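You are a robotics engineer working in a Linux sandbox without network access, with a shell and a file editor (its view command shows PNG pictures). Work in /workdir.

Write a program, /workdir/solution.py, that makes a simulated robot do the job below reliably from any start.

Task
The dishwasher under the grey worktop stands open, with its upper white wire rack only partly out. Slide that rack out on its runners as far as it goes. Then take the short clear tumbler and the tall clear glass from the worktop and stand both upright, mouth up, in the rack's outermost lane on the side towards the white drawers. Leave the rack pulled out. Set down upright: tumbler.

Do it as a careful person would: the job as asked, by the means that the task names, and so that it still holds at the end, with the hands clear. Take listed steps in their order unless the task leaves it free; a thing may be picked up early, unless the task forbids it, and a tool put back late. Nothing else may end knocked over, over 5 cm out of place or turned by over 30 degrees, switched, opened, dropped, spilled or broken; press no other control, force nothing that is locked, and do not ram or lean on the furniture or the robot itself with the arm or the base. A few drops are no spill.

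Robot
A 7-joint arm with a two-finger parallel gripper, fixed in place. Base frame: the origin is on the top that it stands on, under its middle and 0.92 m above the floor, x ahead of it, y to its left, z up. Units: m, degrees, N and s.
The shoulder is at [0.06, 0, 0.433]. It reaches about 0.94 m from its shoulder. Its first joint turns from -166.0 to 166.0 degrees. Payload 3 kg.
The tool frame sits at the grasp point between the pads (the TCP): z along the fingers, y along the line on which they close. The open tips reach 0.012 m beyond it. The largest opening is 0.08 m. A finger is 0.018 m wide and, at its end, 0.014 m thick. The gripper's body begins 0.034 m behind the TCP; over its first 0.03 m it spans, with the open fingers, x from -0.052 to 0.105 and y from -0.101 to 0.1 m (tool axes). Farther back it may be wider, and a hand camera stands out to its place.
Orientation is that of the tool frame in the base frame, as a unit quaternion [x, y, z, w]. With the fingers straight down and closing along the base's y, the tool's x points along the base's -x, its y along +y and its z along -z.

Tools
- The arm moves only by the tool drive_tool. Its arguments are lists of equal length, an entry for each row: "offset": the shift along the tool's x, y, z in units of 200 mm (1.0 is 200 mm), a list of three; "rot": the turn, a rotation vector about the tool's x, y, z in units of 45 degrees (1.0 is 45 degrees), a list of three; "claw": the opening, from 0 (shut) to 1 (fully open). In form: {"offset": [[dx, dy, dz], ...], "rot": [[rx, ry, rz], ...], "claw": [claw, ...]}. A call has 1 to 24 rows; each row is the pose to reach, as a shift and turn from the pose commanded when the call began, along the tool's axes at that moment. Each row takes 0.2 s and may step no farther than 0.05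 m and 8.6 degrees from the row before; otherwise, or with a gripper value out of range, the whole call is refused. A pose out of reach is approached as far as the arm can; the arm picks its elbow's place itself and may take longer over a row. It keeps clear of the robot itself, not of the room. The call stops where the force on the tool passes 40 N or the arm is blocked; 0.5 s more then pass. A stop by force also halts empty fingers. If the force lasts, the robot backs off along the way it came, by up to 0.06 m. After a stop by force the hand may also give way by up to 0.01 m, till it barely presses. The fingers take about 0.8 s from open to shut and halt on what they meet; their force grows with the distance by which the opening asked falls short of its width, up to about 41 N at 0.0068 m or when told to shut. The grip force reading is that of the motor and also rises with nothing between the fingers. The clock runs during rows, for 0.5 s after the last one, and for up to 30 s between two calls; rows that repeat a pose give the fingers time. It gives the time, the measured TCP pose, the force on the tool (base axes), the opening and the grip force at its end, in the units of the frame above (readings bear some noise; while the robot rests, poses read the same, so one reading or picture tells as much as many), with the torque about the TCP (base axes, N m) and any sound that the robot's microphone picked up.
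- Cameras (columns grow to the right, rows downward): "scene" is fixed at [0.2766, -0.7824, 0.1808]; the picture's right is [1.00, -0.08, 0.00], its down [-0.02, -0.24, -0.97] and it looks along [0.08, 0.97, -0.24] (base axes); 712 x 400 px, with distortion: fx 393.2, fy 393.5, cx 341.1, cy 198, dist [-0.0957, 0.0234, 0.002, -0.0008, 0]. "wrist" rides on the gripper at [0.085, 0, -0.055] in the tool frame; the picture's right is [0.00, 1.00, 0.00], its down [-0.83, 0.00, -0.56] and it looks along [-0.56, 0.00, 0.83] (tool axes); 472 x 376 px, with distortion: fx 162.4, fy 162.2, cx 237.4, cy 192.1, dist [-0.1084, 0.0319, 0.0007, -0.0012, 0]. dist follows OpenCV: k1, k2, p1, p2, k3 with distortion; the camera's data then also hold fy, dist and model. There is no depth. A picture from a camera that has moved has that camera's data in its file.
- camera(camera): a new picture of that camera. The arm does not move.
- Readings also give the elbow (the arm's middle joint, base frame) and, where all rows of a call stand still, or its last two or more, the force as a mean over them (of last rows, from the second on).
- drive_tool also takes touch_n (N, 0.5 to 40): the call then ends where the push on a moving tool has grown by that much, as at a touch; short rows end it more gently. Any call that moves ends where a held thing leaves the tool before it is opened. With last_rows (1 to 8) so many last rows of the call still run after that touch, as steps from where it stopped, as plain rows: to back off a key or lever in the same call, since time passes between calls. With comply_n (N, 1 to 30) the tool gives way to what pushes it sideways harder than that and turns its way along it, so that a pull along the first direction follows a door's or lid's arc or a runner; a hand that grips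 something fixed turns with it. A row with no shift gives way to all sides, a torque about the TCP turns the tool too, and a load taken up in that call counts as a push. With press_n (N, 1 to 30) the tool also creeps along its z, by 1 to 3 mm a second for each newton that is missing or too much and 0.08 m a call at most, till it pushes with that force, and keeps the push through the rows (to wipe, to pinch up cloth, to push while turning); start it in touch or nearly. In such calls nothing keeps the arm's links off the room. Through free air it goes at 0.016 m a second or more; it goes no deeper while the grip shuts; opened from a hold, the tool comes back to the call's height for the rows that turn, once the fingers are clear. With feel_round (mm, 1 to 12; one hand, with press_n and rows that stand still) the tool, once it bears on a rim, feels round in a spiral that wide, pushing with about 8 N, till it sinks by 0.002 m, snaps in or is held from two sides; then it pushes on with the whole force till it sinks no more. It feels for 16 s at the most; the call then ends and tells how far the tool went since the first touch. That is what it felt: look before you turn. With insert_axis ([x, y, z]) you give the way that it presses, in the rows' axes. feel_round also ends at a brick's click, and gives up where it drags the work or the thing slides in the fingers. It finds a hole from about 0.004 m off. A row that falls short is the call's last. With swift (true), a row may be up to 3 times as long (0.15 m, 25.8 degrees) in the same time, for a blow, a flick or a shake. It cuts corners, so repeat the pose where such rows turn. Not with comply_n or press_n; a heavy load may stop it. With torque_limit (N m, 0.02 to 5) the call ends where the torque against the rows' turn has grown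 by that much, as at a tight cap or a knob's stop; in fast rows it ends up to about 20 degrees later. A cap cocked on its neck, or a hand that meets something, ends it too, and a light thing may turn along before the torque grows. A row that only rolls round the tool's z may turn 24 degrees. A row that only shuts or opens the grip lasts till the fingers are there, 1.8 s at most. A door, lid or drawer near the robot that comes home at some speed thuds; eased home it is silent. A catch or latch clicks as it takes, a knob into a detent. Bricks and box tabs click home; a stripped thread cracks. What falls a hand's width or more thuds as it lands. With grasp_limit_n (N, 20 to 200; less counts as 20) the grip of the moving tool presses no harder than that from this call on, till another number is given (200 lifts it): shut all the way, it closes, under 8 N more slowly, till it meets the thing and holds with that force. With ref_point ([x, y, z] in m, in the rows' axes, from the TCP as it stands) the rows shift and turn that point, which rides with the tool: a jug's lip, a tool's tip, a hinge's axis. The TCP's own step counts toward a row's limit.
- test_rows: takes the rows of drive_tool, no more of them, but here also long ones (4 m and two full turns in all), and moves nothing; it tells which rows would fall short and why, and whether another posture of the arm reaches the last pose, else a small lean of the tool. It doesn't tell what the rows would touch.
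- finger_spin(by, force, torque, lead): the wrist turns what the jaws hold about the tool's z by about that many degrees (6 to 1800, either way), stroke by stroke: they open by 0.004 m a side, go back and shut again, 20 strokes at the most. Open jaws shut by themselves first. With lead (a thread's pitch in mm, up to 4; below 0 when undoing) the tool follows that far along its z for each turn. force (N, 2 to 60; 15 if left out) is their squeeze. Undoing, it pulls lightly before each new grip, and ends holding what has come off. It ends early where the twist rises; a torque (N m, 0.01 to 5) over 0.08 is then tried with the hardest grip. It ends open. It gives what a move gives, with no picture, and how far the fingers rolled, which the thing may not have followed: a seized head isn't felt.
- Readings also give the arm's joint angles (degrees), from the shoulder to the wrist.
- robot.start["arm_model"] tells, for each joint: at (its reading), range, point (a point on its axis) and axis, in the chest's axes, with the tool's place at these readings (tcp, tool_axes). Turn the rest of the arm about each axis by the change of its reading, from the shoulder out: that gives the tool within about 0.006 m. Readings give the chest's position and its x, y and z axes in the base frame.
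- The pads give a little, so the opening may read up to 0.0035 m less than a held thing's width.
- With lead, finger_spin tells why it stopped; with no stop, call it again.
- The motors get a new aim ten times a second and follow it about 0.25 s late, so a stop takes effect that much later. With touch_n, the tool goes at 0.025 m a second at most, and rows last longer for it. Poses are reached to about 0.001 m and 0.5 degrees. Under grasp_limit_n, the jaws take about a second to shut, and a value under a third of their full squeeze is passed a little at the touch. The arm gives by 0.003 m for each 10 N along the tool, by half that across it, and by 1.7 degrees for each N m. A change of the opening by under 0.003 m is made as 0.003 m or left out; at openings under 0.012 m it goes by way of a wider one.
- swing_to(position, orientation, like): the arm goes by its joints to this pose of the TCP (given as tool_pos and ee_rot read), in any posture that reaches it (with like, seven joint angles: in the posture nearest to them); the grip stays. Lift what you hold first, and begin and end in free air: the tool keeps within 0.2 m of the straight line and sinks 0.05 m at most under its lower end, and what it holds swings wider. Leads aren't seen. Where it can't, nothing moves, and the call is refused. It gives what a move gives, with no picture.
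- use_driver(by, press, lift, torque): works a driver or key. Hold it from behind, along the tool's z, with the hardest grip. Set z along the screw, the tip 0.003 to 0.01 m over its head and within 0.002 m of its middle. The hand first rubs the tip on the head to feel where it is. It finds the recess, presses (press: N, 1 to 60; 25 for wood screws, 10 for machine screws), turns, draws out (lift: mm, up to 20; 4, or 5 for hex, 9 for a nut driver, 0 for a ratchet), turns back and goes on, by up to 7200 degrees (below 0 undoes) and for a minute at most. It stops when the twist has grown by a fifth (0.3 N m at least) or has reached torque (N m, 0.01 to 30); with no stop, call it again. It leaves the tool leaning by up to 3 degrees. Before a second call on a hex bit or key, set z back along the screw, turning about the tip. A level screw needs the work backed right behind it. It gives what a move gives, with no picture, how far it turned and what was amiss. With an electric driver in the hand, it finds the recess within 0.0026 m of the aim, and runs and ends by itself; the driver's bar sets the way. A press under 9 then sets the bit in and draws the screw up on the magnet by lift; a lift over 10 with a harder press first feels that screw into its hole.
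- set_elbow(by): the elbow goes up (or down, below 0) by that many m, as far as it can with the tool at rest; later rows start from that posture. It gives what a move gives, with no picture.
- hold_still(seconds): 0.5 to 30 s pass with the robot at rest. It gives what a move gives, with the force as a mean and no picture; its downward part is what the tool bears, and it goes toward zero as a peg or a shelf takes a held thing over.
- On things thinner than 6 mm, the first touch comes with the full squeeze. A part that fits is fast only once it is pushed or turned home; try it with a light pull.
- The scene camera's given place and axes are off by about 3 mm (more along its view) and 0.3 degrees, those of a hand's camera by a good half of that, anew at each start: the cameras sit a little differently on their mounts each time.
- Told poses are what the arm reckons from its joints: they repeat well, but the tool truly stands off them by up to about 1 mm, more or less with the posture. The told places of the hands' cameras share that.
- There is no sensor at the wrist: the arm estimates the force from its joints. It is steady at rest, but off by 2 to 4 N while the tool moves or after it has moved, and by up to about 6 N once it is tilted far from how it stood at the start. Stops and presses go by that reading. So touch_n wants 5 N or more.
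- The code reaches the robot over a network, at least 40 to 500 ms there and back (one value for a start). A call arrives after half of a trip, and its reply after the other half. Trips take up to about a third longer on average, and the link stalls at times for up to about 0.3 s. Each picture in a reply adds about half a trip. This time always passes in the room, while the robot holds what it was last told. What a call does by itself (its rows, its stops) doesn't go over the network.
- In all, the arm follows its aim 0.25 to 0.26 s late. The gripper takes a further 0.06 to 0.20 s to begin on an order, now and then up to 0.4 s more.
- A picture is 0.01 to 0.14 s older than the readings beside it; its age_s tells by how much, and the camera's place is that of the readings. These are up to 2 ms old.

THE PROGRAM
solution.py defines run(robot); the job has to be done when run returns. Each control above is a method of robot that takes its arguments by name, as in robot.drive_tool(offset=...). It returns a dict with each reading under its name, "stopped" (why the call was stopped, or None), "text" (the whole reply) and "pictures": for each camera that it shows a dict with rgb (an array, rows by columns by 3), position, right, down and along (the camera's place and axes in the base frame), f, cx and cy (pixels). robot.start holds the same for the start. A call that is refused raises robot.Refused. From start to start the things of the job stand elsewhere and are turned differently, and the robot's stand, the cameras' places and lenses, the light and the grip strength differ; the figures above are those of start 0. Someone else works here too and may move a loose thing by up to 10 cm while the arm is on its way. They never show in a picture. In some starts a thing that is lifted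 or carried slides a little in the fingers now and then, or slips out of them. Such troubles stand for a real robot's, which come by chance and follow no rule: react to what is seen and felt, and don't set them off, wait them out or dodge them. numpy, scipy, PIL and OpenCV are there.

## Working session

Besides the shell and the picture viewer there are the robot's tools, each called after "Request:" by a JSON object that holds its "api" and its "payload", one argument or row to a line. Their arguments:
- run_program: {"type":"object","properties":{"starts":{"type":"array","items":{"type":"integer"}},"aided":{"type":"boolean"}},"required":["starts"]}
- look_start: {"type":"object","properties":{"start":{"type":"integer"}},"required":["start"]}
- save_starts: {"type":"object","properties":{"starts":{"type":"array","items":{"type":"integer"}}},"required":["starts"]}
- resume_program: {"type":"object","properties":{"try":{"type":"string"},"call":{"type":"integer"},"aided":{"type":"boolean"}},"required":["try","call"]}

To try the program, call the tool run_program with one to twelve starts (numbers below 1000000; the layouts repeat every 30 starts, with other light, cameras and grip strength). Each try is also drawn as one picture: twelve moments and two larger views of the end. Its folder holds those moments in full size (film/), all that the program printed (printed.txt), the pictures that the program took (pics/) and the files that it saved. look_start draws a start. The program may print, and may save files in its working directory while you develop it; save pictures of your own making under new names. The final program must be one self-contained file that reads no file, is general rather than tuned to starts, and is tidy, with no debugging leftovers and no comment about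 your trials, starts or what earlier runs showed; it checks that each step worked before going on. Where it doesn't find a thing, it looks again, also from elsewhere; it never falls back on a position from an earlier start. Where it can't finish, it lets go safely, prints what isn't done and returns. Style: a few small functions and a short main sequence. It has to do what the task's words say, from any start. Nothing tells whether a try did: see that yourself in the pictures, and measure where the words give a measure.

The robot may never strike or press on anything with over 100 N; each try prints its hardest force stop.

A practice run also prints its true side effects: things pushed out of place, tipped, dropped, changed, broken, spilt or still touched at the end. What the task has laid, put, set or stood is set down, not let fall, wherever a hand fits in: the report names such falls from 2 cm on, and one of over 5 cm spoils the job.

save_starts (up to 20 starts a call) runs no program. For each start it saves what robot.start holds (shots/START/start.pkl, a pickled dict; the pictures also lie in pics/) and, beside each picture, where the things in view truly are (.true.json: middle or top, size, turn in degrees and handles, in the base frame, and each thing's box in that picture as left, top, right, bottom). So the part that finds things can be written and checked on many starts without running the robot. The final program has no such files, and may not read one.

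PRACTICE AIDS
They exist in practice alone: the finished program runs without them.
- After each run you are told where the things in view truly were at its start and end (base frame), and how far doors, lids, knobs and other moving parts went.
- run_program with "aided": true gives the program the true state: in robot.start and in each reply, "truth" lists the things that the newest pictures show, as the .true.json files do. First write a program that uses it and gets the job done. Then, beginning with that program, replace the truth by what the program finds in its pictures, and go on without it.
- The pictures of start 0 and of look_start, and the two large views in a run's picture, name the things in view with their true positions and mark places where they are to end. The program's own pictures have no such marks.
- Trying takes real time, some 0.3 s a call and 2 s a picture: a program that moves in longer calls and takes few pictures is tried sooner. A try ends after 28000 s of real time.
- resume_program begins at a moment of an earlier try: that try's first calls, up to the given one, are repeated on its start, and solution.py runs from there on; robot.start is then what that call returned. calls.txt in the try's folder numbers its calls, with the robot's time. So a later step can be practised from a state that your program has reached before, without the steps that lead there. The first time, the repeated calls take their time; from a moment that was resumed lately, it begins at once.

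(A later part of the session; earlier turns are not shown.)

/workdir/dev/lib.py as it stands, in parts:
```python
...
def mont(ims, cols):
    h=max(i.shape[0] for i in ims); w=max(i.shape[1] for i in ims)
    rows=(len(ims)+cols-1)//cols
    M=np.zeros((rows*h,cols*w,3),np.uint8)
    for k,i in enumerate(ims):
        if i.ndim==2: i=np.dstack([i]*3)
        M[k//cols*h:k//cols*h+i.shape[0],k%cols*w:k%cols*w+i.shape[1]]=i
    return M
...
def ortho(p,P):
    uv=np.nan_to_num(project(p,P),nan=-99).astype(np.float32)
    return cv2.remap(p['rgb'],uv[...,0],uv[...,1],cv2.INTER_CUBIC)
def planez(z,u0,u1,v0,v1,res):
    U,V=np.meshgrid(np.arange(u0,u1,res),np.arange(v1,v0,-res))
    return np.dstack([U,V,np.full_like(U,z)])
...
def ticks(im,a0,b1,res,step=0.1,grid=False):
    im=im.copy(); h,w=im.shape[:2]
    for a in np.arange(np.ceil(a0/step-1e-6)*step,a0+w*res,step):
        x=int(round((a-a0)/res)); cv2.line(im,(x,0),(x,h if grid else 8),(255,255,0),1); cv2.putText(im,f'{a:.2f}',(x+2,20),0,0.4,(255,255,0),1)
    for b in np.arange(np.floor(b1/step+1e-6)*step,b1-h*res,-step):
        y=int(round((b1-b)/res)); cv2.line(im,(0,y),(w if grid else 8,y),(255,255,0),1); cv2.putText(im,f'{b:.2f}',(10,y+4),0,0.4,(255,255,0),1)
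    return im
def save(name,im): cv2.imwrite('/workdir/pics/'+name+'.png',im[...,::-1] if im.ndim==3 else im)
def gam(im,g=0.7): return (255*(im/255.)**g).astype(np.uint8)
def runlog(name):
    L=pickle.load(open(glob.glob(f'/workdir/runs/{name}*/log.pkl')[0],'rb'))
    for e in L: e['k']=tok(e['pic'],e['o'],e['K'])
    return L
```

Request:
{"api": "run_program", "payload": {
  "starts": [1,10,16,18,21,25],
  "aided": true
}}

```text
start 1: the program ran to its end; ended at 83 s after 58 calls; force stops 0; side effects: none; picture: runs/007_start1/film.png
truly, at the start (base frame, m): upper dishwasher rack middle [0.442, 0.028, -0.32], slid to 0.18 (shut 0.0, open 0.44); plain tumbler middle [0.315, -0.048, 0.05], turned 152.0 degrees; upper rack glass lane top [0.252, 0.03, -0.346], turned 0.0 degrees; tall glass middle [0.64, 0.27, 0.075], turned -82.0 degrees; dishwasher water valve middle [0.728, -0.303, 0.109], turned to 180.0 degrees (shut 0.0, open 180.0)
truly, at the end (base frame, m): upper dishwasher rack middle [0.442, -0.232, -0.32], slid to 0.44 (shut 0.0, open 0.44); plain tumbler middle [0.315, -0.045, 0.05], turned 132.0 degrees; upper rack glass lane top [0.252, -0.23, -0.346], turned 0.0 degrees; tall glass middle [0.64, 0.27, 0.075], turned -82.0 degrees; pink pot holder pad middle [0.785, 0.355, 0.375], its own corners [[0.796, 0.491, 0.376], [0.784, 0.349, 0.239], [0.795, 0.222, 0.373], [0.787, 0.356, 0.516]], 10% lying open; dishwasher water valve middle [0.728, -0.303, 0.109], turned to 180.0 degrees (shut 0.0, open 180.0); pink pot holder middle [0.787, 0.355, 0.523], turned -91.0 degrees
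truly, parts that move: upper dishwasher rack slides from 0 (shut) to 440 (open) mm: 180 at the start, 179.9 to 440 on the way, 440 at the end; dishwasher water valve turns from 0 (shut) to 180 (open) degrees: 180 at the start, 180 to 180 on the way, 180 at the end; upper spray arm turns from 0 (shut) to 360 (open) degrees: 0 at the start, 0 to 0 on the way, -0 at the end; detergent flap turns from 0 (shut) to 100 (open) degrees: -0 at the start, -0 to -0 on the way, -0 at the end; dishwasher door turns from 0 (shut) to 88 (open) degrees: 49 at the start, 49 to 49 on the way, 49 at the end; bottle pull-out drawer slides from 0 (shut) to 420 (open) mm: 0 at the start, 0 to 0 on the way, 0 at the end
7] F [-0.6 -1.2 -2. ] w 0.0799 0.0 q [-48  58   0 124   8  -2 -56]  
 t 42.5 p [ 0.0205 -0.141   0.0994] F [ 0.1 -0.9  0. ] w 0.0799 0.0 q [-35  35  -4 127   8  19 -46]  
 t 44.6 p [0.0783 0.0208 0.3007] F [ 0.7 -2.1 -1.4] w 0.0799 0.0 q [-17   2  -4 137   0  40 -22]  
 t 46.7 p [0.0305 0.2199 0.3202] F [-0.5 -2.   2.1] w 0.0799 0.0 q [ -5  -2   7 136   1  66   2]  
 t 49.5 p [0.0289 0.48   0.3217] F [0.2 0.3 0.6] w 0.0799 0.0 q [ 10  10  21 122   8  66  27]  
 t 51.6 p [0.2015 0.4786 0.3204] F [-2.8  0.   1.5] w 0.0799 0.2 q [ 12  24  15 103  -7  54  30]  
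 t 54.1 p [0.1982 0.2202 0.321 ] F [-0.4 -0.9 -0.6] w 0.0799 0.1 q [ -5  13   7 119  -2  48   4]  
PLAN plain tumbler [-0.129  0.154  0.05 ] 0 0 0.2755495814422395
 t 59.4 p [-0.1285  0.1527  0.2498] F [ 0.  -0.1  0.8] w 0.0799 0.2 q [-66 -81  81 174  80  82 -60]  
 t 61.1 p [-0.1301  0.1541  0.1404] F [ 0.7 -1.7  2.9] w 0.0799 0.2 q [-73 -79 110 170 108  76 -64]  
 t 64.0 p [-0.1285  0.1543  0.075 ] F [-1.  -0.8  2. ] w 0.0799 0.2 q [-80 -81 124 164 120  72 -66]  
 t 66.4 p [-0.1285  0.1544  0.0751] F [-0.1  0.   2.1] w 0.0646 34.5 q [-80 -81 124 164 120  73 -66]  
lift t 67.9 p [-0.1292  0.1543  0.1151] F [-1.6 -0.2  0.2] w 0.0655 0.1 q [-76 -79 116 168 113  74 -64]  
edge t 69.1 p [-0.1273  0.1493  0.1151] F [-1.5  0.5  0.3] w 0.0 25.6 q [-77 -80 116 168 113  75 -65] stopped in row 1: the held thing left the tool; the commanded pose is now the measured one 
LOST plain tumbler time_s: 69.1
tool_pos: [0.3167, -0.0527, 0.1151]
ee_rot: [0.003, 1.0, -0.002, 0.0]
wrist_force: [-1.5, 0.5, 0.3]
wrist_torque: [-0.08, 0.0, -0.01]
grip_width: 0.0
gripper_force: 25.6
joint angles: [-76.9, -79.9, 115.6, 167.7, 113.0, 74.7, -65.2]
elbow: [0.061, 0.326, 0.4531]
joints allow a turn about the tool's z of: [190.0, -150.0]
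chest position: [-0.0002, -0.0002, 0.433]
chest axes: [[1.0, 0.0001, 0.0], [-0.0001, 1.0, 0.0], [0.0, 0.0, 1.0]]
stopped in row 1: the held thing left the tool; the commanded pose is now the measured one
 t 71.3 p [-0.1278  0.1495  0.2996] F [ 0.4 -0.8  0.5] w 0.0799 0.1 q [-67 -85  69 172  68  88 -59]  
 t 73.1 p [0.0309 0.2201 0.3208] F [-2.3 -1.6  1.6] w 0.0799 0.1 q [-93 -73  81 130  57 100 -45]  
 t 76.4 p [0.0301 0.4792 0.3213] F [-1.2 -1.3  2.4] w 0.0799 0.1 q [-77 -74  84 116  68 108 -14]  
 t 79.3 p [0.1996 0.4809 0.3208] F [-0.5 -1.6  1.4] w 0.0799 0.1 q [-94 -79  87  98  78  92 -12]  
 t 81.9 p [0.2002 0.2196 0.32  ] F [-1.2  1.  -0.8] w 0.0799 0.1 q [-108  -77   85  112   76   89  -41]

start 10: the program ran to its end; ended at 144 s after 112 calls; force stops 1, the hardest at 50 N; side effects: highball glass tipped; highball glass was dropped, not set down; picture: runs/007_start10/film.png
truly, at the start (base frame, m): upper dishwasher rack middle [0.292, 0.332, -0.32], slid to 0.18 (shut 0.0, open 0.44); plain tumbler middle [0.215, 0.445, 0.05], turned -130.0 degrees; tall glass middle [0.397, 0.667, 0.075], turned 23.0 degrees; dishwasher water valve middle [0.729, 0.301, 0.109], turned to 180.0 degrees (shut 0.0, open 180.0)
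truly, at the end (base frame, m): upper dishwasher rack middle [0.476, 0.148, -0.32], slid to 0.4399 (shut 0.0, open 0.44); plain tumbler middle [0.396, -0.039, -0.296], turned -130.0 degrees; upper rack glass lane top [0.341, 0.016, -0.346], turned 45.0 degrees; tall glass middle [0.508, -0.067, -0.231], turned -67.0 degrees; pink pot holder pad middle [0.305, 0.806, 0.375], its own corners [[0.216, 0.91, 0.376], [0.307, 0.801, 0.239], [0.405, 0.719, 0.373], [0.305, 0.808, 0.516]], 10% lying open; dishwasher water valve middle [0.729, 0.301, 0.109], turned to 180.0 degrees (shut 0.0, open 180.0)
truly, parts that move: upper dishwasher rack slides from 0 (shut) to 440 (open) mm: 180 at the start, 179.9 to 440 on the way, 439.9 at the end; dishwasher water valve turns from 0 (shut) to 180 (open) degrees: 180 at the start, 180 to 180 on the way, 180 at the end; upper spray arm turns from 0 (shut) to 360 (open) degrees: 0 at the start, 0 to 0 on the way, 0 at the end; detergent flap turns from 0 (shut) to 100 (open) degrees: -0 at the start, -0 to -0 on the way, -0 at the end; dishwasher door turns from 0 (shut) to 88 (open) degrees: 49 at the start, 49 to 49 on the way, 49 at the end; bottle pull-out drawer slides from 0 (shut) to 420 (open) mm: 0 at the start, 0 to 0 on the way, 0 at the end
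LAN tall glass [0.309  0.3924 0.075 ] 0 30 0.028781523700376645
 t 108.8 p [0.3103 0.393  0.2512] F [0.2 1.2 1.5] w 0.0798 0.0 q [ 63  38  -1  99 -32  16  46]  
 t 110.5 p [0.309  0.3924 0.1903] F [0.4 0.6 1.9] w 0.0798 0.1 q [ 65  46  -4  97 -34  10  49]  
 t 112.6 p [0.3094 0.3931 0.1367] F [0.8 1.2 1.6] w 0.0798 0.1 q [ 67  53  -7  94 -34   7  52]  
 t 114.8 p [0.3089 0.3923 0.1364] F [0.7 2.3 2.5] w 0.0628 39.4 q [ 67  52  -7  94 -34   6  52]  
lift t 116.0 p [0.2991 0.393  0.1775] F [ 1.3  1.5 -2.9] w 0.0628 39.9 q [ 67  46  -7  99 -34   8  52]  
edge t 121.4 p [ 0.1276 -0.042   0.1748] F [ 1.1  2.6 -1.1] w 0.0628 40.1 q [ 14  33  -4 127 -74 -19  44]  
edge t 122.3 p [ 0.1202 -0.0597  0.1768] F [ 1.1  1.1 -0.8] w 0.0628 39.5 q [  7  34   0 124 -84 -18  49]  
 t 125.4 p [-0.0508 -0.1699  0.0503] F [ 1.3  0.7 -1.8] w 0.0628 39.8 q [-24  50   7 133 -54 -27 -12]  
carry t 127.7 p [-0.1921 -0.169  -0.0486] F [ 1.8  1.6 -2.2] w 0.0628 40.4 q [-49  66  10 135 -47 -29 -47]  
over t 128.8 p [-0.1932 -0.1904 -0.0686] F [ 0.4  2.1 -1.5] w 0.0628 39.9 q [-53  70  12 128 -50 -25 -47]  
 t 130.2 p [-0.1859 -0.1935 -0.0967] F [-0.4  1.2 -1.7] w 0.062 37.3 q [-52  76  12 123 -50 -25 -48] stopped in row 4: the force on the tool passed its limit at 50 N (the readings are from after the stop); the commanded pose is now the measured one 
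LOST tall glass time_s: 130.2
tool_pos: [0.4614, -0.0973, -0.0967]
ee_rot: [-0.372, 0.889, 0.097, 0.249]
wrist_force: [-1.1, 0.6, -1.7]
wrist_torque: [0.01, -0.24, 0.09]
grip_width: 0.062
gripper_force: 37.3
joint angles: [-52.4, 75.9, 12.0, 123.1, -50.3, -25.4, -47.6]
elbow: [0.273, -0.248, 0.4318]
joints allow a turn about the tool's z of: [300.0, -180.0]
chest position: [0.0002, -0.0, 0.4329]
chest axes: [[1.0, -0.0001, 0.0], [0.0001, 1.0, 0.0], [0.0, 0.0, 1.0]]
stops so far: 1, the hardest at 50 N
stopped in row 4: the force on the tool passed its limit at 50 N (the readings are from after the stop); the commanded pose is now the measured one
 t 133.0 p [-0.1865 -0.1937  0.2998] F [ 1.7  2.1 -0.8] w 0.08 0.1 q [-130   49   94  159  -46   27  -40]  
 t 136.7 p [0.0289 0.2184 0.3209] F [ 1.2 -0.2 -0.3] w 0.08 0.1 q [-88  -1 140 133   3  67   5]  
 t 139.5 p [0.0307 0.4807 0.32  ] F [-0.3 -1.8  0.8] w 0.08 0.0 q [-66 -19 141 113  23  72  19]  
 t 141.2 p [0.1995 0.4792 0.3206] F [ 0.3 -0.7  1. ] w 0.08 0.0 q [-73 -37 138  93  27  61  13]  
 t 144.1 p [0.2014 0.2227 0.3188] F [ 0.5 -1.3  1.7] w 0.08 0.1 q [-83 -25 130 112  24  53 -10]

start 16: the program ran to its end; ended at 172 s after 112 calls; force stops 1, the hardest at 40 N; side effects: highball glass tipped; highball glass was dropped, not set down; picture: runs/007_start16/film.png
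truly, at the start (base frame, m): upper dishwasher rack middle [-0.028, 0.442, -0.32], slid to 0.18 (shut 0.0, open 0.44); plain tumbler middle [-0.107, 0.401, 0.05], turned -178.0 degrees; tall glass middle [-0.014, 0.408, 0.075], turned 75.0 degrees; dishwasher water valve middle [0.303, 0.728, 0.109], turned to 180.0 degrees (shut 0.0, open 180.0)
truly, at the end (base frame, m): upper dishwasher rack middle [0.232, 0.442, -0.32], slid to 0.4398 (shut 0.0, open 0.44); plain tumbler middle [0.306, 0.251, -0.296], turned -132.0 degrees; upper rack glass lane top [0.23, 0.252, -0.346], turned 90.0 degrees; tall glass middle [0.398, 0.318, -0.231], turned 4.0 degrees; pink pot holder pad middle [-0.355, 0.785, 0.375], its own corners [[-0.491, 0.796, 0.376], [-0.349, 0.784, 0.239], [-0.222, 0.795, 0.373], [-0.356, 0.787, 0.516]], 10% lying open; dishwasher water valve middle [0.303, 0.728, 0.109], turned to 180.0 degrees (shut 0.0, open 180.0); blue slotted block middle [-0.334, 0.562, 0.093], turned 93.0 degrees
truly, parts that move: upper dishwasher rack slides from 0 (shut) to 440 (open) mm: 180 at the start, 180 to 440 on the way, 439.8 at the end; dishwasher water valve turns from 0 (shut) to 180 (open) degrees: 180 at the start, 180 to 180 on the way, 180 at the end; upper spray arm turns from 0 (shut) to 360 (open) degrees: 0 at the start, 0 to 0 on the way, -0 at the end; detergent flap turns from 0 (shut) to 100 (open) degrees: -0 at the start, -0 to -0 on the way, -0 at the end; dishwasher door turns from 0 (shut) to 88 (open) degrees: 49 at the start, 49 to 49 on the way, 49 at the end; bottle pull-out drawer slides from 0 (shut) to 420 (open) mm: 0 at the start, 0 to 0 on the way, 0 at the end
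settle t 132.1 p [0.0802 0.0196 0.3006] F [ 0.7 -0.2 -0.5] w 0.08 0.0 q [ 82   9  -5 129   1  43 -14]  
PLAN tall glass [-0.036  0.216  0.075] 0 0 0.18042901157640448
 t 134.2 p [-0.0369  0.2167  0.25  ] F [ 0.9 -0.8 -0.1] w 0.08 0.1 q [ 92  -3   9 154   0  29  10]  
 t 135.7 p [-0.0355  0.2155  0.1895] F [-0.1 -1.4 -1.6] w 0.08 0.0 q [ 90   8   9 153  -2  19  11]  
 t 138.7 p [-0.0358  0.2158  0.1252] F [ 0.  -0.7 -0.7] w 0.08 0.0 q [ 97  21   2 151  -7   8  15]  
 t 140.8 p [-0.0361  0.2161  0.1253] F [ 0.5  0.1 -1.1] w 0.0634 40.0 q [ 98  21   2 151  -7   9  16]  
lift t 142.6 p [-0.0359  0.2156  0.1649] F [ 1.  -0.2 -3.5] w 0.0634 39.8 q [ 94  13   5 153  -4  15  13]  
edge t 146.5 p [-0.0306 -0.0601  0.1651] F [ 0.4 -0.3 -3. ] w 0.0634 39.8 q [ 62  17   2 144  -1  18 -25]  
 t 149.4 p [-0.0497 -0.1698  0.05  ] F [ 0.6 -0.5 -3.3] w 0.0634 39.7 q [ 51  40   0 130  -1  10 -38]  
carry t 152.2 p [-0.1924 -0.1699 -0.0609] F [ 0.4  0.3 -3.2] w 0.0634 39.5 q [ 39  56  -1 135  -7 -12 -45]  
over t 153.8 p [-0.1919 -0.1898 -0.0813] F [ 0.6  0.8 -3.7] w 0.0634 40.1 q [ 38  60  -2 130  -7 -10 -46]  
 t 155.6 p [-0.1843 -0.1949 -0.1078] F [ 0.  -0.9 -0.9] w 0.0631 39.2 q [ 39  65  -2 125  -7 -10 -46] stopped in row 4: the force on the tool passed its limit at 40 N (the readings are from after the stop); the commanded pose is now the measured one 
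LOST tall glass time_s: 155.6
tool_pos: [0.3969, 0.2597, -0.1078]
ee_rot: [0.708, -0.706, 0.005, -0.004]
wrist_force: [0.9, 0.0, -0.9]
wrist_torque: [0.07, 0.2, -0.01]
grip_width: 0.0631
gripper_force: 39.2
joint angles: [38.6, 65.2, -1.9, 124.8, -7.0, -10.5, -45.5]
elbow: [0.313, 0.1979, 0.4911]
joints allow a turn about the tool's z of: [240.0, -230.0]
chest position: [-0.0001, 0.0, 0.4331]
chest axes: [[1.0, 0.0, 0.0], [0.0, 1.0, 0.0], [0.0, 0.0, 1.0]]
stops so far: 1, the hardest at 40 N
stopped in row 4: the force on the tool passed its limit at 40 N (the readings are from after the stop); the commanded pose is now the measured one
 t 159.0 p [-0.1849 -0.1953  0.3002] F [ 0.6 -0.8 -2.8] w 0.08 0.1 q [ 29  -9   8 151   1  37 -54]  
 t 162.1 p [0.0292 0.2201 0.3222] F [-0.5  0.3 -0.2] w 0.08 0.1 q [ 55  10  44 123  -4  69  12]  
 t 165.4 p [0.0297 0.4799 0.3205] F [-0.3  0.1 -1.4] w 0.08 0.0 q [ 82  30  46 103  -9  72  41]  
 t 168.2 p [0.1999 0.4804 0.3195] F [ 1.1 -0.8 -1.7] w 0.08 0.0 q [ 93  44  35  78 -26  67  41]  
 t 170.8 p [0.2014 0.22   0.3195] F [-0.2 -0.1 -1. ] w 0.08 0.0 q [ 65  29  36 102 -20  56  19]

start 18: the program ran to its end; ended at 196 s after 117 calls; force stops 1, the hardest at 47 N; side effects: highball glass tipped; highball glass was dropped, not set down; picture: runs/007_start18/film.png
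truly, at the start (base frame, m): upper dishwasher rack middle [0.292, 0.332, -0.32], slid to 0.18 (shut 0.0, open 0.44); plain tumbler middle [0.295, 0.689, 0.05], turned 180.0 degrees; upper rack glass lane top [0.157, 0.199, -0.346], turned 45.0 degrees; tall glass middle [0.148, 0.638, 0.075], turned -37.0 degrees; dishwasher water valve middle [0.729, 0.301, 0.109], turned to 180.0 degrees (shut 0.0, open 180.0)
truly, at the end (base frame, m): upper dishwasher rack middle [0.476, 0.148, -0.32], slid to 0.44 (shut 0.0, open 0.44); plain tumbler middle [0.397, -0.037, -0.296], turned -179.0 degrees; upper rack glass lane top [0.341, 0.015, -0.346], turned 45.0 degrees; tall glass middle [0.532, -0.076, -0.234], turned -45.0 degrees; pink pot holder pad middle [0.305, 0.806, 0.375], its own corners [[0.216, 0.91, 0.376], [0.307, 0.801, 0.239], [0.405, 0.719, 0.373], [0.305, 0.808, 0.516]], 10% lying open; dishwasher water valve middle [0.729, 0.301, 0.109], turned to 180.0 degrees (shut 0.0, open 180.0)
truly, parts that move: upper dishwasher rack slides from 0 (shut) to 440 (open) mm: 180 at the start, 180 to 440 on the way, 440 at the end; dishwasher water valve turns from 0 (shut) to 180 (open) degrees: 180 at the start, 180 to 180 on the way, 180 at the end; upper spray arm turns from 0 (shut) to 360 (open) degrees: 0 at the start, 0 to 0 on the way, -0 at the end; detergent flap turns from 0 (shut) to 100 (open) degrees: -0 at the start, -0 to -0 on the way, -0 at the end; dishwasher door turns from 0 (shut) to 88 (open) degrees: 49 at the start, 49 to 49 on the way, 49 at the end; bottle pull-out drawer slides from 0 (shut) to 420 (open) mm: 0 at the start, 0 to 0 on the way, 0 at the end
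N tall glass [0.1124 0.548  0.075 ] 45 0 0.021232713270445236
 t 149.1 p [0.112  0.5479 0.2487] F [ 0.8 -1.7  0.1] w 0.08 0.0 q [ 68  30  15 106 -10  46  -1]  
 t 150.8 p [0.1133 0.5479 0.1908] F [0.9 0.4 0.2] w 0.08 0.0 q [ 69  36  14 105 -12  40   0]  
 t 153.9 p [0.1123 0.5474 0.1246] F [ 1.6 -0.9  0.9] w 0.08 0.0 q [ 70  44  12 103 -15  34   1]  
 t 156.2 p [0.1124 0.547  0.1243] F [ 1.9 -0.9  1.1] w 0.0623 30.4 q [ 70  44  12 103 -14  34   1]  
lift t 159.9 p [0.1115 0.5492 0.351 ] F [ 1.3  0.4 -3.3] w 0.0623 30.1 q [ 66  22  18 102  -8  57  -3]  
edge t 165.9 p [0.1121 0.0777 0.3522] F [ 0.1  0.8 -3.5] w 0.0623 29.8 q [ 36   1   0 130   0  49 -54]  
edge t 168.1 p [ 0.1125 -0.06    0.3503] F [-0.3  1.7 -3.1] w 0.0623 30.0 q [ 27   7  -6 122   1  51 -69]  
 t 172.9 p [-0.052  -0.1695  0.0509] F [ 0.5  0.2 -3.2] w 0.0623 30.0 q [ 11  39  -6 133  23   9 -61]  
carry t 175.5 p [-0.191  -0.1696 -0.0611] F [ 1.8  0.4 -1.2] w 0.0623 29.6 q [-14  57   5 136  16 -14 -73]  
over t 177.1 p [-0.1928 -0.1898 -0.0813] F [ 1.5  1.5 -1.6] w 0.0623 30.7 q [-15  60   4 131  15 -12 -73]  
 t 179.1 p [-0.1865 -0.1936 -0.1094] F [ 0.8 -1.6 -2.6] w 0.0617 28.1 q [-15  66   3 126  14 -12 -72] stopped in row 4: the force on the tool passed its limit at 47 N (the readings are from after the stop); the commanded pose is now the measured one 
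LOST tall glass time_s: 179.1
tool_pos: [0.461, -0.0978, -0.1094]
ee_rot: [-0.387, 0.922, -0.003, 0.004]
wrist_force: [1.7, -0.5, -2.6]
wrist_torque: [0.06, 0.06, -0.09]
grip_width: 0.0617
gripper_force: 28.1
joint angles: [-14.6, 65.5, 3.3, 126.1, 14.1, -12.5, -72.5]
elbow: [0.3729, -0.0758, 0.489]
joints allow a turn about the tool's z of: [340.0, -310.0]
chest position: [0.0001, 0.0001, 0.433]
chest axes: [[1.0, -0.0001, 0.0], [0.0001, 1.0, 0.0], [0.0, 0.0, 1.0]]
stops so far: 1, the hardest at 47 N
stopped in row 4: the force on the tool passed its limit at 47 N (the readings are from after the stop); the commanded pose is now the measured one
 t 182.7 p [-0.1865 -0.1944  0.2994] F [ 0.5  0.6 -0.4] w 0.0797 0.0 q [  1 -11 -16 153  -5  38 -56]  
 t 186.0 p [0.03   0.2208 0.3186] F [-0.8 -1.1 -0.4] w 0.0797 0.0 q [ 28   1  24 132   2  66   6]  
 t 188.9 p [0.0293 0.4797 0.3207] F [ 0.1 -0.7 -0.2] w 0.0797 0.1 q [ 45  18  36 114   1  68  35]  
 t 191.2 p [0.2006 0.4805 0.3198] F [-0.6 -0.1 -0.6] w 0.0797 0.1 q [ 50  32  27  93 -16  59  38]  
 t 194.6 p [0.1991 0.2201 0.3202] F [0.7 0.8 0.5] w 0.0797 0.0 q [ 28  18  24 114  -9  50  12]

start 21: the program ran to its end; ended at 166 s after 114 calls; force stops 1, the hardest at 52 N; side effects: highball glass tipped; highball glass was dropped, not set down; picture: runs/007_start21/film.png
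truly, at the start (base frame, m): upper dishwasher rack middle [0.292, 0.332, -0.32], slid to 0.18 (shut 0.0, open 0.44); plain tumbler middle [0.202, 0.618, 0.05], turned -179.0 degrees; upper rack glass lane top [0.157, 0.199, -0.346], turned 45.0 degrees; tall glass middle [0.255, 0.748, 0.075], turned 102.0 degrees; pink pot holder pad middle [0.305, 0.806, 0.375], its own corners [[0.216, 0.91, 0.376], [0.307, 0.801, 0.239], [0.405, 0.719, 0.373], [0.305, 0.808, 0.516]], 10% lying open
truly, at the end (base frame, m): upper dishwasher rack middle [0.476, 0.148, -0.32], slid to 0.4398 (shut 0.0, open 0.44); plain tumbler middle [0.395, -0.038, -0.296], turned -165.0 degrees; upper rack glass lane top [0.341, 0.016, -0.346], turned 45.0 degrees; tall glass middle [0.502, -0.031, -0.253], turned 175.0 degrees; pink pot holder pad middle [0.305, 0.806, 0.375], its own corners [[0.216, 0.91, 0.376], [0.307, 0.801, 0.239], [0.405, 0.719, 0.373], [0.305, 0.808, 0.516]], 10% lying open; dishwasher water valve middle [0.729, 0.301, 0.109], turned to 180.0 degrees (shut 0.0, open 180.0)
truly, parts that move: upper dishwasher rack slides from 0 (shut) to 440 (open) mm: 180 at the start, 179.7 to 440 on the way, 439.8 at the end; dishwasher water valve turns from 0 (shut) to 180 (open) degrees: 180 at the start, 180 to 180 on the way, 180 at the end; upper spray arm turns from 0 (shut) to 360 (open) degrees: 0 at the start, 0 to 0 on the way, 0 at the end; detergent flap turns from 0 (shut) to 100 (open) degrees: -0 at the start, -0 to -0 on the way, -0 at the end; dishwasher door turns from 0 (shut) to 88 (open) degrees: 49 at the start, 49 to 49 on the way, 49 at the end; bottle pull-out drawer slides from 0 (shut) to 420 (open) mm: 0 at the start, 0 to 0 on the way, 0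 at the end
   3  -3 136   0  40 -16]  
PLAN tall glass [0.2659 0.5501 0.075 ] 0 0 0.028172395948946476
 t 126.2 p [0.2652 0.5496 0.2484] F [-1.3 -1.3 -0.7] w 0.0801 0.1 q [70 54  8 62 -8 64 34]  
 t 128.1 p [0.2649 0.5517 0.1902] F [-0.8  0.3 -0.6] w 0.0801 0.0 q [70 59  8 62 -8 59 34]  
 t 130.7 p [0.2659 0.5489 0.1247] F [-1.3  0.7  0.1] w 0.0801 0.0 q [71 67  8 58 -9 56 34]  
 t 133.0 p [0.2658 0.5491 0.1247] F [-1.1  1.5  0.4] w 0.063 41.1 q [71 67  8 58 -9 56 34]  
lift t 135.3 p [0.2653 0.5498 0.2828] F [-1.8 -0.4 -3.7] w 0.063 40.6 q [70 52  9 62 -8 67 33]  
edge t 140.9 p [0.1567 0.0931 0.2836] F [-0.7 -1.1 -2.7] w 0.063 41.2 q [ 37  14   1 124   0  42  -6]  
edge t 143.1 p [ 0.1196 -0.0598  0.2815] F [-1.8 -0.8 -3.2] w 0.063 41.3 q [ 26  14  -4 124   1  42 -24]  
 t 147.1 p [-0.05   -0.1694  0.0505] F [-1.1  0.  -4.2] w 0.063 40.7 q [  4  39  -1 134   8   8 -50]  
carry t 149.7 p [-0.193  -0.1696 -0.0611] F [-0.1  0.2 -2.4] w 0.063 41.0 q [-13  57   1 137   2 -14 -59]  
over t 150.9 p [-0.1914 -0.1901 -0.0808] F [-1.7 -0.1 -3.9] w 0.063 41.3 q [-13  60   0 131   1 -12 -60]  
 t 152.5 p [-0.1846 -0.195  -0.1098] F [1.3 0.9 4.3] w 0.0619 35.8 q [-13  65   0 126   0 -12 -59] stopped in row 4: the force on the tool passed its limit at 52 N (the readings are from after the stop); the commanded pose is now the measured one 
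LOST tall glass time_s: 152.5
tool_pos: [0.4634, -0.0974, -0.1098]
ee_rot: [-0.384, 0.923, -0.003, 0.001]
wrist_force: [0.3, 1.6, 4.3]
wrist_torque: [0.01, 0.03, 0.05]
grip_width: 0.0619
gripper_force: 35.8
joint angles: [-13.3, 65.4, 0.0, 126.1, 0.5, -11.7, -59.1]
elbow: [0.3731, -0.0741, 0.4899]
joints allow a turn about the tool's z of: [250.0, -310.0]
chest position: [0.0, -0.0002, 0.433]
chest axes: [[1.0, -0.0001, 0.0001], [0.0001, 1.0, 0.0], [-0.0001, 0.0, 1.0]]
stops so far: 1, the hardest at 52 N
stopped in row 4: the force on the tool passed its limit at 52 N (the readings are from after the stop); the commanded pose is now the measured one
 t 155.5 p [-0.1858 -0.1946  0.2994] F [-0.9  0.5 -0.8] w 0.0798 0.0 q [-14 -10   1 153   0  38 -59]  
 t 158.5 p [0.031  0.2206 0.3197] F [-1.9 -0.1  0.6] w 0.0798 0.2 q [ 13   1  39 132   2  67   6]  
 t 160.7 p [0.0293 0.48   0.3209] F [-2.  -0.4 -0.2] w 0.0798 0.1 q [ 34  21  47 114  -4  68  39]  
 t 162.5 p [0.2003 0.4786 0.321 ] F [-0.4  0.5 -1.2] w 0.0798 0.1 q [ 43  34  36  94 -23  59  41]  
 t 165.4 p [0.1991 0.221  0.3194] F [-1.3  0.2 -1.3] w 0.0798 0.0 q [ 17  20  36 114 -15  51  16]

start 25: the program ran to its end; ended at 164 s after 119 calls; force stops 1, the hardest at 42 N; side effects: highball glass tipped; highball glass was dropped, not set down; picture: runs/007_start25/film.png
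truly, at the start (base frame, m): upper dishwasher rack middle [0.222, 0.261, -0.32], slid to 0.18 (shut 0.0, open 0.44); plain tumbler middle [0.359, 0.286, 0.05], turned -116.0 degrees; upper rack glass lane top [0.086, 0.129, -0.346], turned 45.0 degrees; tall glass middle [0.349, 0.46, 0.075], turned -6.0 degrees; dishwasher water valve middle [0.659, 0.23, 0.109], turned to 180.0 degrees (shut 0.0, open 180.0); pink pot holder pad middle [0.234, 0.735, 0.375], its own corners [[0.145, 0.839, 0.376], [0.237, 0.73, 0.239], [0.335, 0.648, 0.373], [0.235, 0.737, 0.516]], 10% lying open
truly, at the end (base frame, m): upper dishwasher rack middle [0.405, 0.078, -0.32], slid to 0.44 (shut 0.0, open 0.44); plain tumbler middle [0.324, -0.112, -0.296], turned -147.0 degrees; tall glass middle [0.429, -0.123, -0.231], turned -28.0 degrees; pink pot holder pad middle [0.234, 0.735, 0.375], its own corners [[0.145, 0.839, 0.376], [0.237, 0.73, 0.239], [0.335, 0.648, 0.373], [0.235, 0.737, 0.516]], 10% lying open; dishwasher water valve middle [0.659, 0.23, 0.109], turned to 180.0 degrees (shut 0.0, open 180.0); pink pot holder middle [0.235, 0.737, 0.523], turned -46.0 degrees; blue slotted block middle [0.086, 0.568, 0.093], turned 48.0 degrees
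truly, parts that move: upper dishwasher rack slides from 0 (shut) to 440 (open) mm: 180 at the start, 180 to 440 on the way, 440 at the end; dishwasher water valve turns from 0 (shut) to 180 (open) degrees: 180 at the start, 180 to 180 on the way, 180 at the end; upper spray arm turns from 0 (shut) to 360 (open) degrees: 0 at the start, 0 to 0 on the way, -0 at the end; detergent flap turns from 0 (shut) to 100 (open) degrees: -0 at the start, -0 to -0 on the way, -0 at the end; dishwasher door turns from 0 (shut) to 88 (open) degrees: 49 at the start, 49 to 49 on the way, 49 at the end; bottle pull-out drawer slides from 0 (shut) to 420 (open) mm: 0 at the start, 0 to 0 on the way, 0 at the end
 9 -54]  
 t 124.6 p [0.079  0.0203 0.3003] F [-0.6 -0.8 -0.5] w 0.08 0.1 q [ 32 -12  -7 154  -2  38 -19]  
PLAN tall glass [0.2284 0.2807 0.075 ] 0 0 0.07360450967674517
 t 127.7 p [0.2289 0.2788 0.2508] F [-0.4 -1.8  0. ] w 0.08 0.0 q [ 48  15  10 129  -4  36  16]  
 t 129.2 p [0.2292 0.2814 0.1908] F [-0.8 -0.9  0.8] w 0.08 0.0 q [ 51  23   7 128  -5  29  17]  
 t 131.9 p [0.228  0.2808 0.1242] F [-0.2 -0.6  0.7] w 0.08 0.1 q [ 52  32   5 126  -7  22  18]  
 t 134.1 p [0.228  0.2809 0.1243] F [-0.6 -1.1  1.1] w 0.0621 23.8 q [ 52  32   5 126  -7  22  18]  
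lift t 135.9 p [0.2288 0.2803 0.1654] F [-0.6 -0.2 -3.3] w 0.0621 23.4 q [ 51  26   6 128  -6  26  18]  
edge t 140.5 p [ 0.1205 -0.0601  0.163 ] F [-1.3 -1.6 -2.8] w 0.0619 23.5 q [ 14  19   3 141  -2  20 -26]  
 t 143.8 p [-0.0499 -0.17    0.0503] F [ 0.2  0.1 -3. ] w 0.0619 24.0 q [ -9  36   0 146  -7  -1 -47]  
carry t 146.5 p [-0.1921 -0.1708 -0.0603] F [-1.1 -0.8 -2.2] w 0.0619 23.9 q [-23  57  -6 142 -15 -20 -57]  
over t 147.8 p [-0.1919 -0.1899 -0.0806] F [-0.6 -0.2 -2.7] w 0.0619 23.4 q [-25  60  -5 136 -16 -17 -57]  
 t 149.4 p [-0.1866 -0.1951 -0.1089] F [-0.6 -1.9 -3. ] w 0.0618 22.9 q [-24  66  -5 132 -16 -18 -57] stopped in row 4: the force on the tool passed its limit at 42 N (the readings are from after the stop); the commanded pose is now the measured one 
LOST tall glass time_s: 149.4
tool_pos: [0.392, -0.1699, -0.1089]
ee_rot: [-0.384, 0.923, -0.002, 0.005]
wrist_force: [0.9, -1.8, -3.0]
wrist_torque: [0.17, 0.02, 0.01]
grip_width: 0.0618
gripper_force: 22.9
joint angles: [-24.5, 65.9, -5.1, 131.5, -15.8, -18.5, -56.6]
elbow: [0.35, -0.14, 0.4872]
joints allow a turn about the tool's z of: [270.0, -210.0]
chest position: [0.0001, -0.0, 0.4331]
chest axes: [[1.0, 0.0, 0.0], [0.0, 1.0, 0.0], [0.0, 0.0, 1.0]]
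stops so far: 1, the hardest at 42 N
stopped in row 4: the force on the tool passed its limit at 42 N (the readings are from after the stop); the commanded pose is now the measured one
 t 152.5 p [-0.186  -0.1952  0.2987] F [-1.5 -0.6  0.4] w 0.0797 0.1 q [-47 -18  22 160  12  38 -81]  
 t 156.1 p [0.0288 0.2199 0.3197] F [-1.9 -0.8 -0.7] w 0.0797 0.1 q [  0 -26  54 150  23  69 -10]  
 t 158.4 p [0.0292 0.4799 0.3212] F [-0.6 -0.1 -0.5] w 0.0797 0.0 q [-17 -13 100 130  26  67  22]  
 t 161.0 p [0.1995 0.4815 0.3197] F [-1.3 -0.2  0.4] w 0.0797 0.0 q [-44 -31 116 114  35  56  10]  
 t 163.4 p [0.2002 0.2196 0.3207] F [-0.7 -1.3  1.2] w 0.0797 0.1 q [-44 -18  95 134  24  47 -11]
```

```bash
cd /workdir/dev; cat > k7.py <<'E'
from lib import *
L=[e for e in runlog('004') if e['cam']=='wrist']
V=[L[7]['k'],L[8]['k'],L[10]['k'],L[11]['k'],L[12]['k']]
ims=[]
for z in (-0.24,):
  for p in V:
    ims.append(ticks(gam(ortho(p,planez(z,-0.27,-0.11,-0.28,0.02,0.0005))),-0.27,0.02,0.0005,0.02))
save('b',mont(ims,5))
print([p['position'] for p in V])
E
python3 k7.py; for s in 10 16 18 21 25; do grep -B3 DOWN ../runs/007_start$s/printed.txt | cut -c1-100; done
```

```text
[array([-0.2095, -0.2571, -0.1206]), array([-0.2739, -0.1804, -0.1147]), array([-0.1848, -0.15  , -0.0253]), array([-0.1896, -0.0652, -0.0463]), array([-0.2499, -0.0908, -0.0454])]
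nudge t 90.1 p [-0.191  -0.1051 -0.2708] F [ 1.1 -0.1 -0.3] w 0.0638 39.8 q [ -4  95  -4 106 -12 -21
nudge t 91.3 p [-0.1908 -0.1055 -0.2712] F [ 0.7 -1.   4.3] w 0.0638 39.6 q [ -4  95  -4 105 -12 -21
nudge t 92.4 p [-0.1898 -0.1065 -0.2712] F [ 0.8  1.8 11.6] w 0.0638 39.3 q [ -4  95  -4 105 -12 -21
DOWN t 92.4 p [-0.1898 -0.1065 -0.2712] F [ 0.8  1.8 11.6] w 0.0638 39.3 q [ -4  95  -4 105 -12 -21 
nudge t 111.7 p [-0.1909 -0.1054 -0.2669] F [ 3.4 -2.6  0. ] w 0.0643 39.9 q [ 28  98  10 105   2 -2
nudge t 113.0 p [-0.1903 -0.1051 -0.2673] F [1.2 0.7 2.5] w 0.0643 39.2 q [ 28  98  10 105   2 -27 -
nudge t 114.4 p [-0.1903 -0.1061 -0.2674] F [ 5.9 -0.8 11.6] w 0.0642 38.9 q [ 28  98  10 105   2 -2
DOWN t 114.4 p [-0.1903 -0.1061 -0.2674] F [ 5.9 -0.8 11.6] w 0.0642 38.9 q [ 28  98  10 105   2 -28
nudge t 125.4 p [-0.1911 -0.1055 -0.2715] F [1.1 0.4 4.2] w 0.0645 29.4 q [-10  95   4 105  11 -21 -
nudge t 126.8 p [-0.1902 -0.1063 -0.2716] F [ 1.4 -0.7  4.1] w 0.0645 29.7 q [ -9  95   4 105  11 -2
nudge t 128.2 p [-0.1899 -0.1066 -0.2718] F [ 1.7  0.7 15.3] w 0.0645 29.6 q [ -9  95   4 105  11 -2
DOWN t 128.2 p [-0.1899 -0.1066 -0.2718] F [ 1.7  0.7 15.3] w 0.0645 29.6 q [ -9  95   4 105  11 -21
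nudge t 106.0 p [-0.1915 -0.1045 -0.2709] F [-2.  -0.3 -3. ] w 0.0641 41.0 q [ -6  95   0 106  -1 -2
nudge t 107.2 p [-0.1919 -0.1052 -0.272 ] F [-0.6  1.   2.6] w 0.0641 41.2 q [ -6  95   0 106  -1 -2
nudge t 108.4 p [-0.1914 -0.1057 -0.2719] F [-0.9 -1.5 10.1] w 0.0641 40.8 q [ -6  95   0 106  -1 -2
DOWN t 108.4 p [-0.1914 -0.1057 -0.2719] F [-0.9 -1.5 10.1] w 0.0641 40.8 q [ -6  95   0 106  -1 -21
nudge t 108.6 p [-0.1926 -0.1055 -0.2712] F [-0.6 -1.6 -0.2] w 0.0653 24.3 q [-21  97  -1 111  -3 -2
nudge t 109.9 p [-0.1925 -0.1057 -0.2712] F [-0.9 -1.6  3.7] w 0.0653 24.2 q [-22  97  -1 111  -3 -2
nudge t 111.2 p [-0.1923 -0.1059 -0.2713] F [-1.1 -1.6 10.1] w 0.0653 24.3 q [-22  97  -1 111  -3 -2
DOWN t 111.2 p [-0.1923 -0.1059 -0.2713] F [-1.1 -1.6 10.1] w 0.0653 24.3 q [-22  97  -1 111  -3 -28
```

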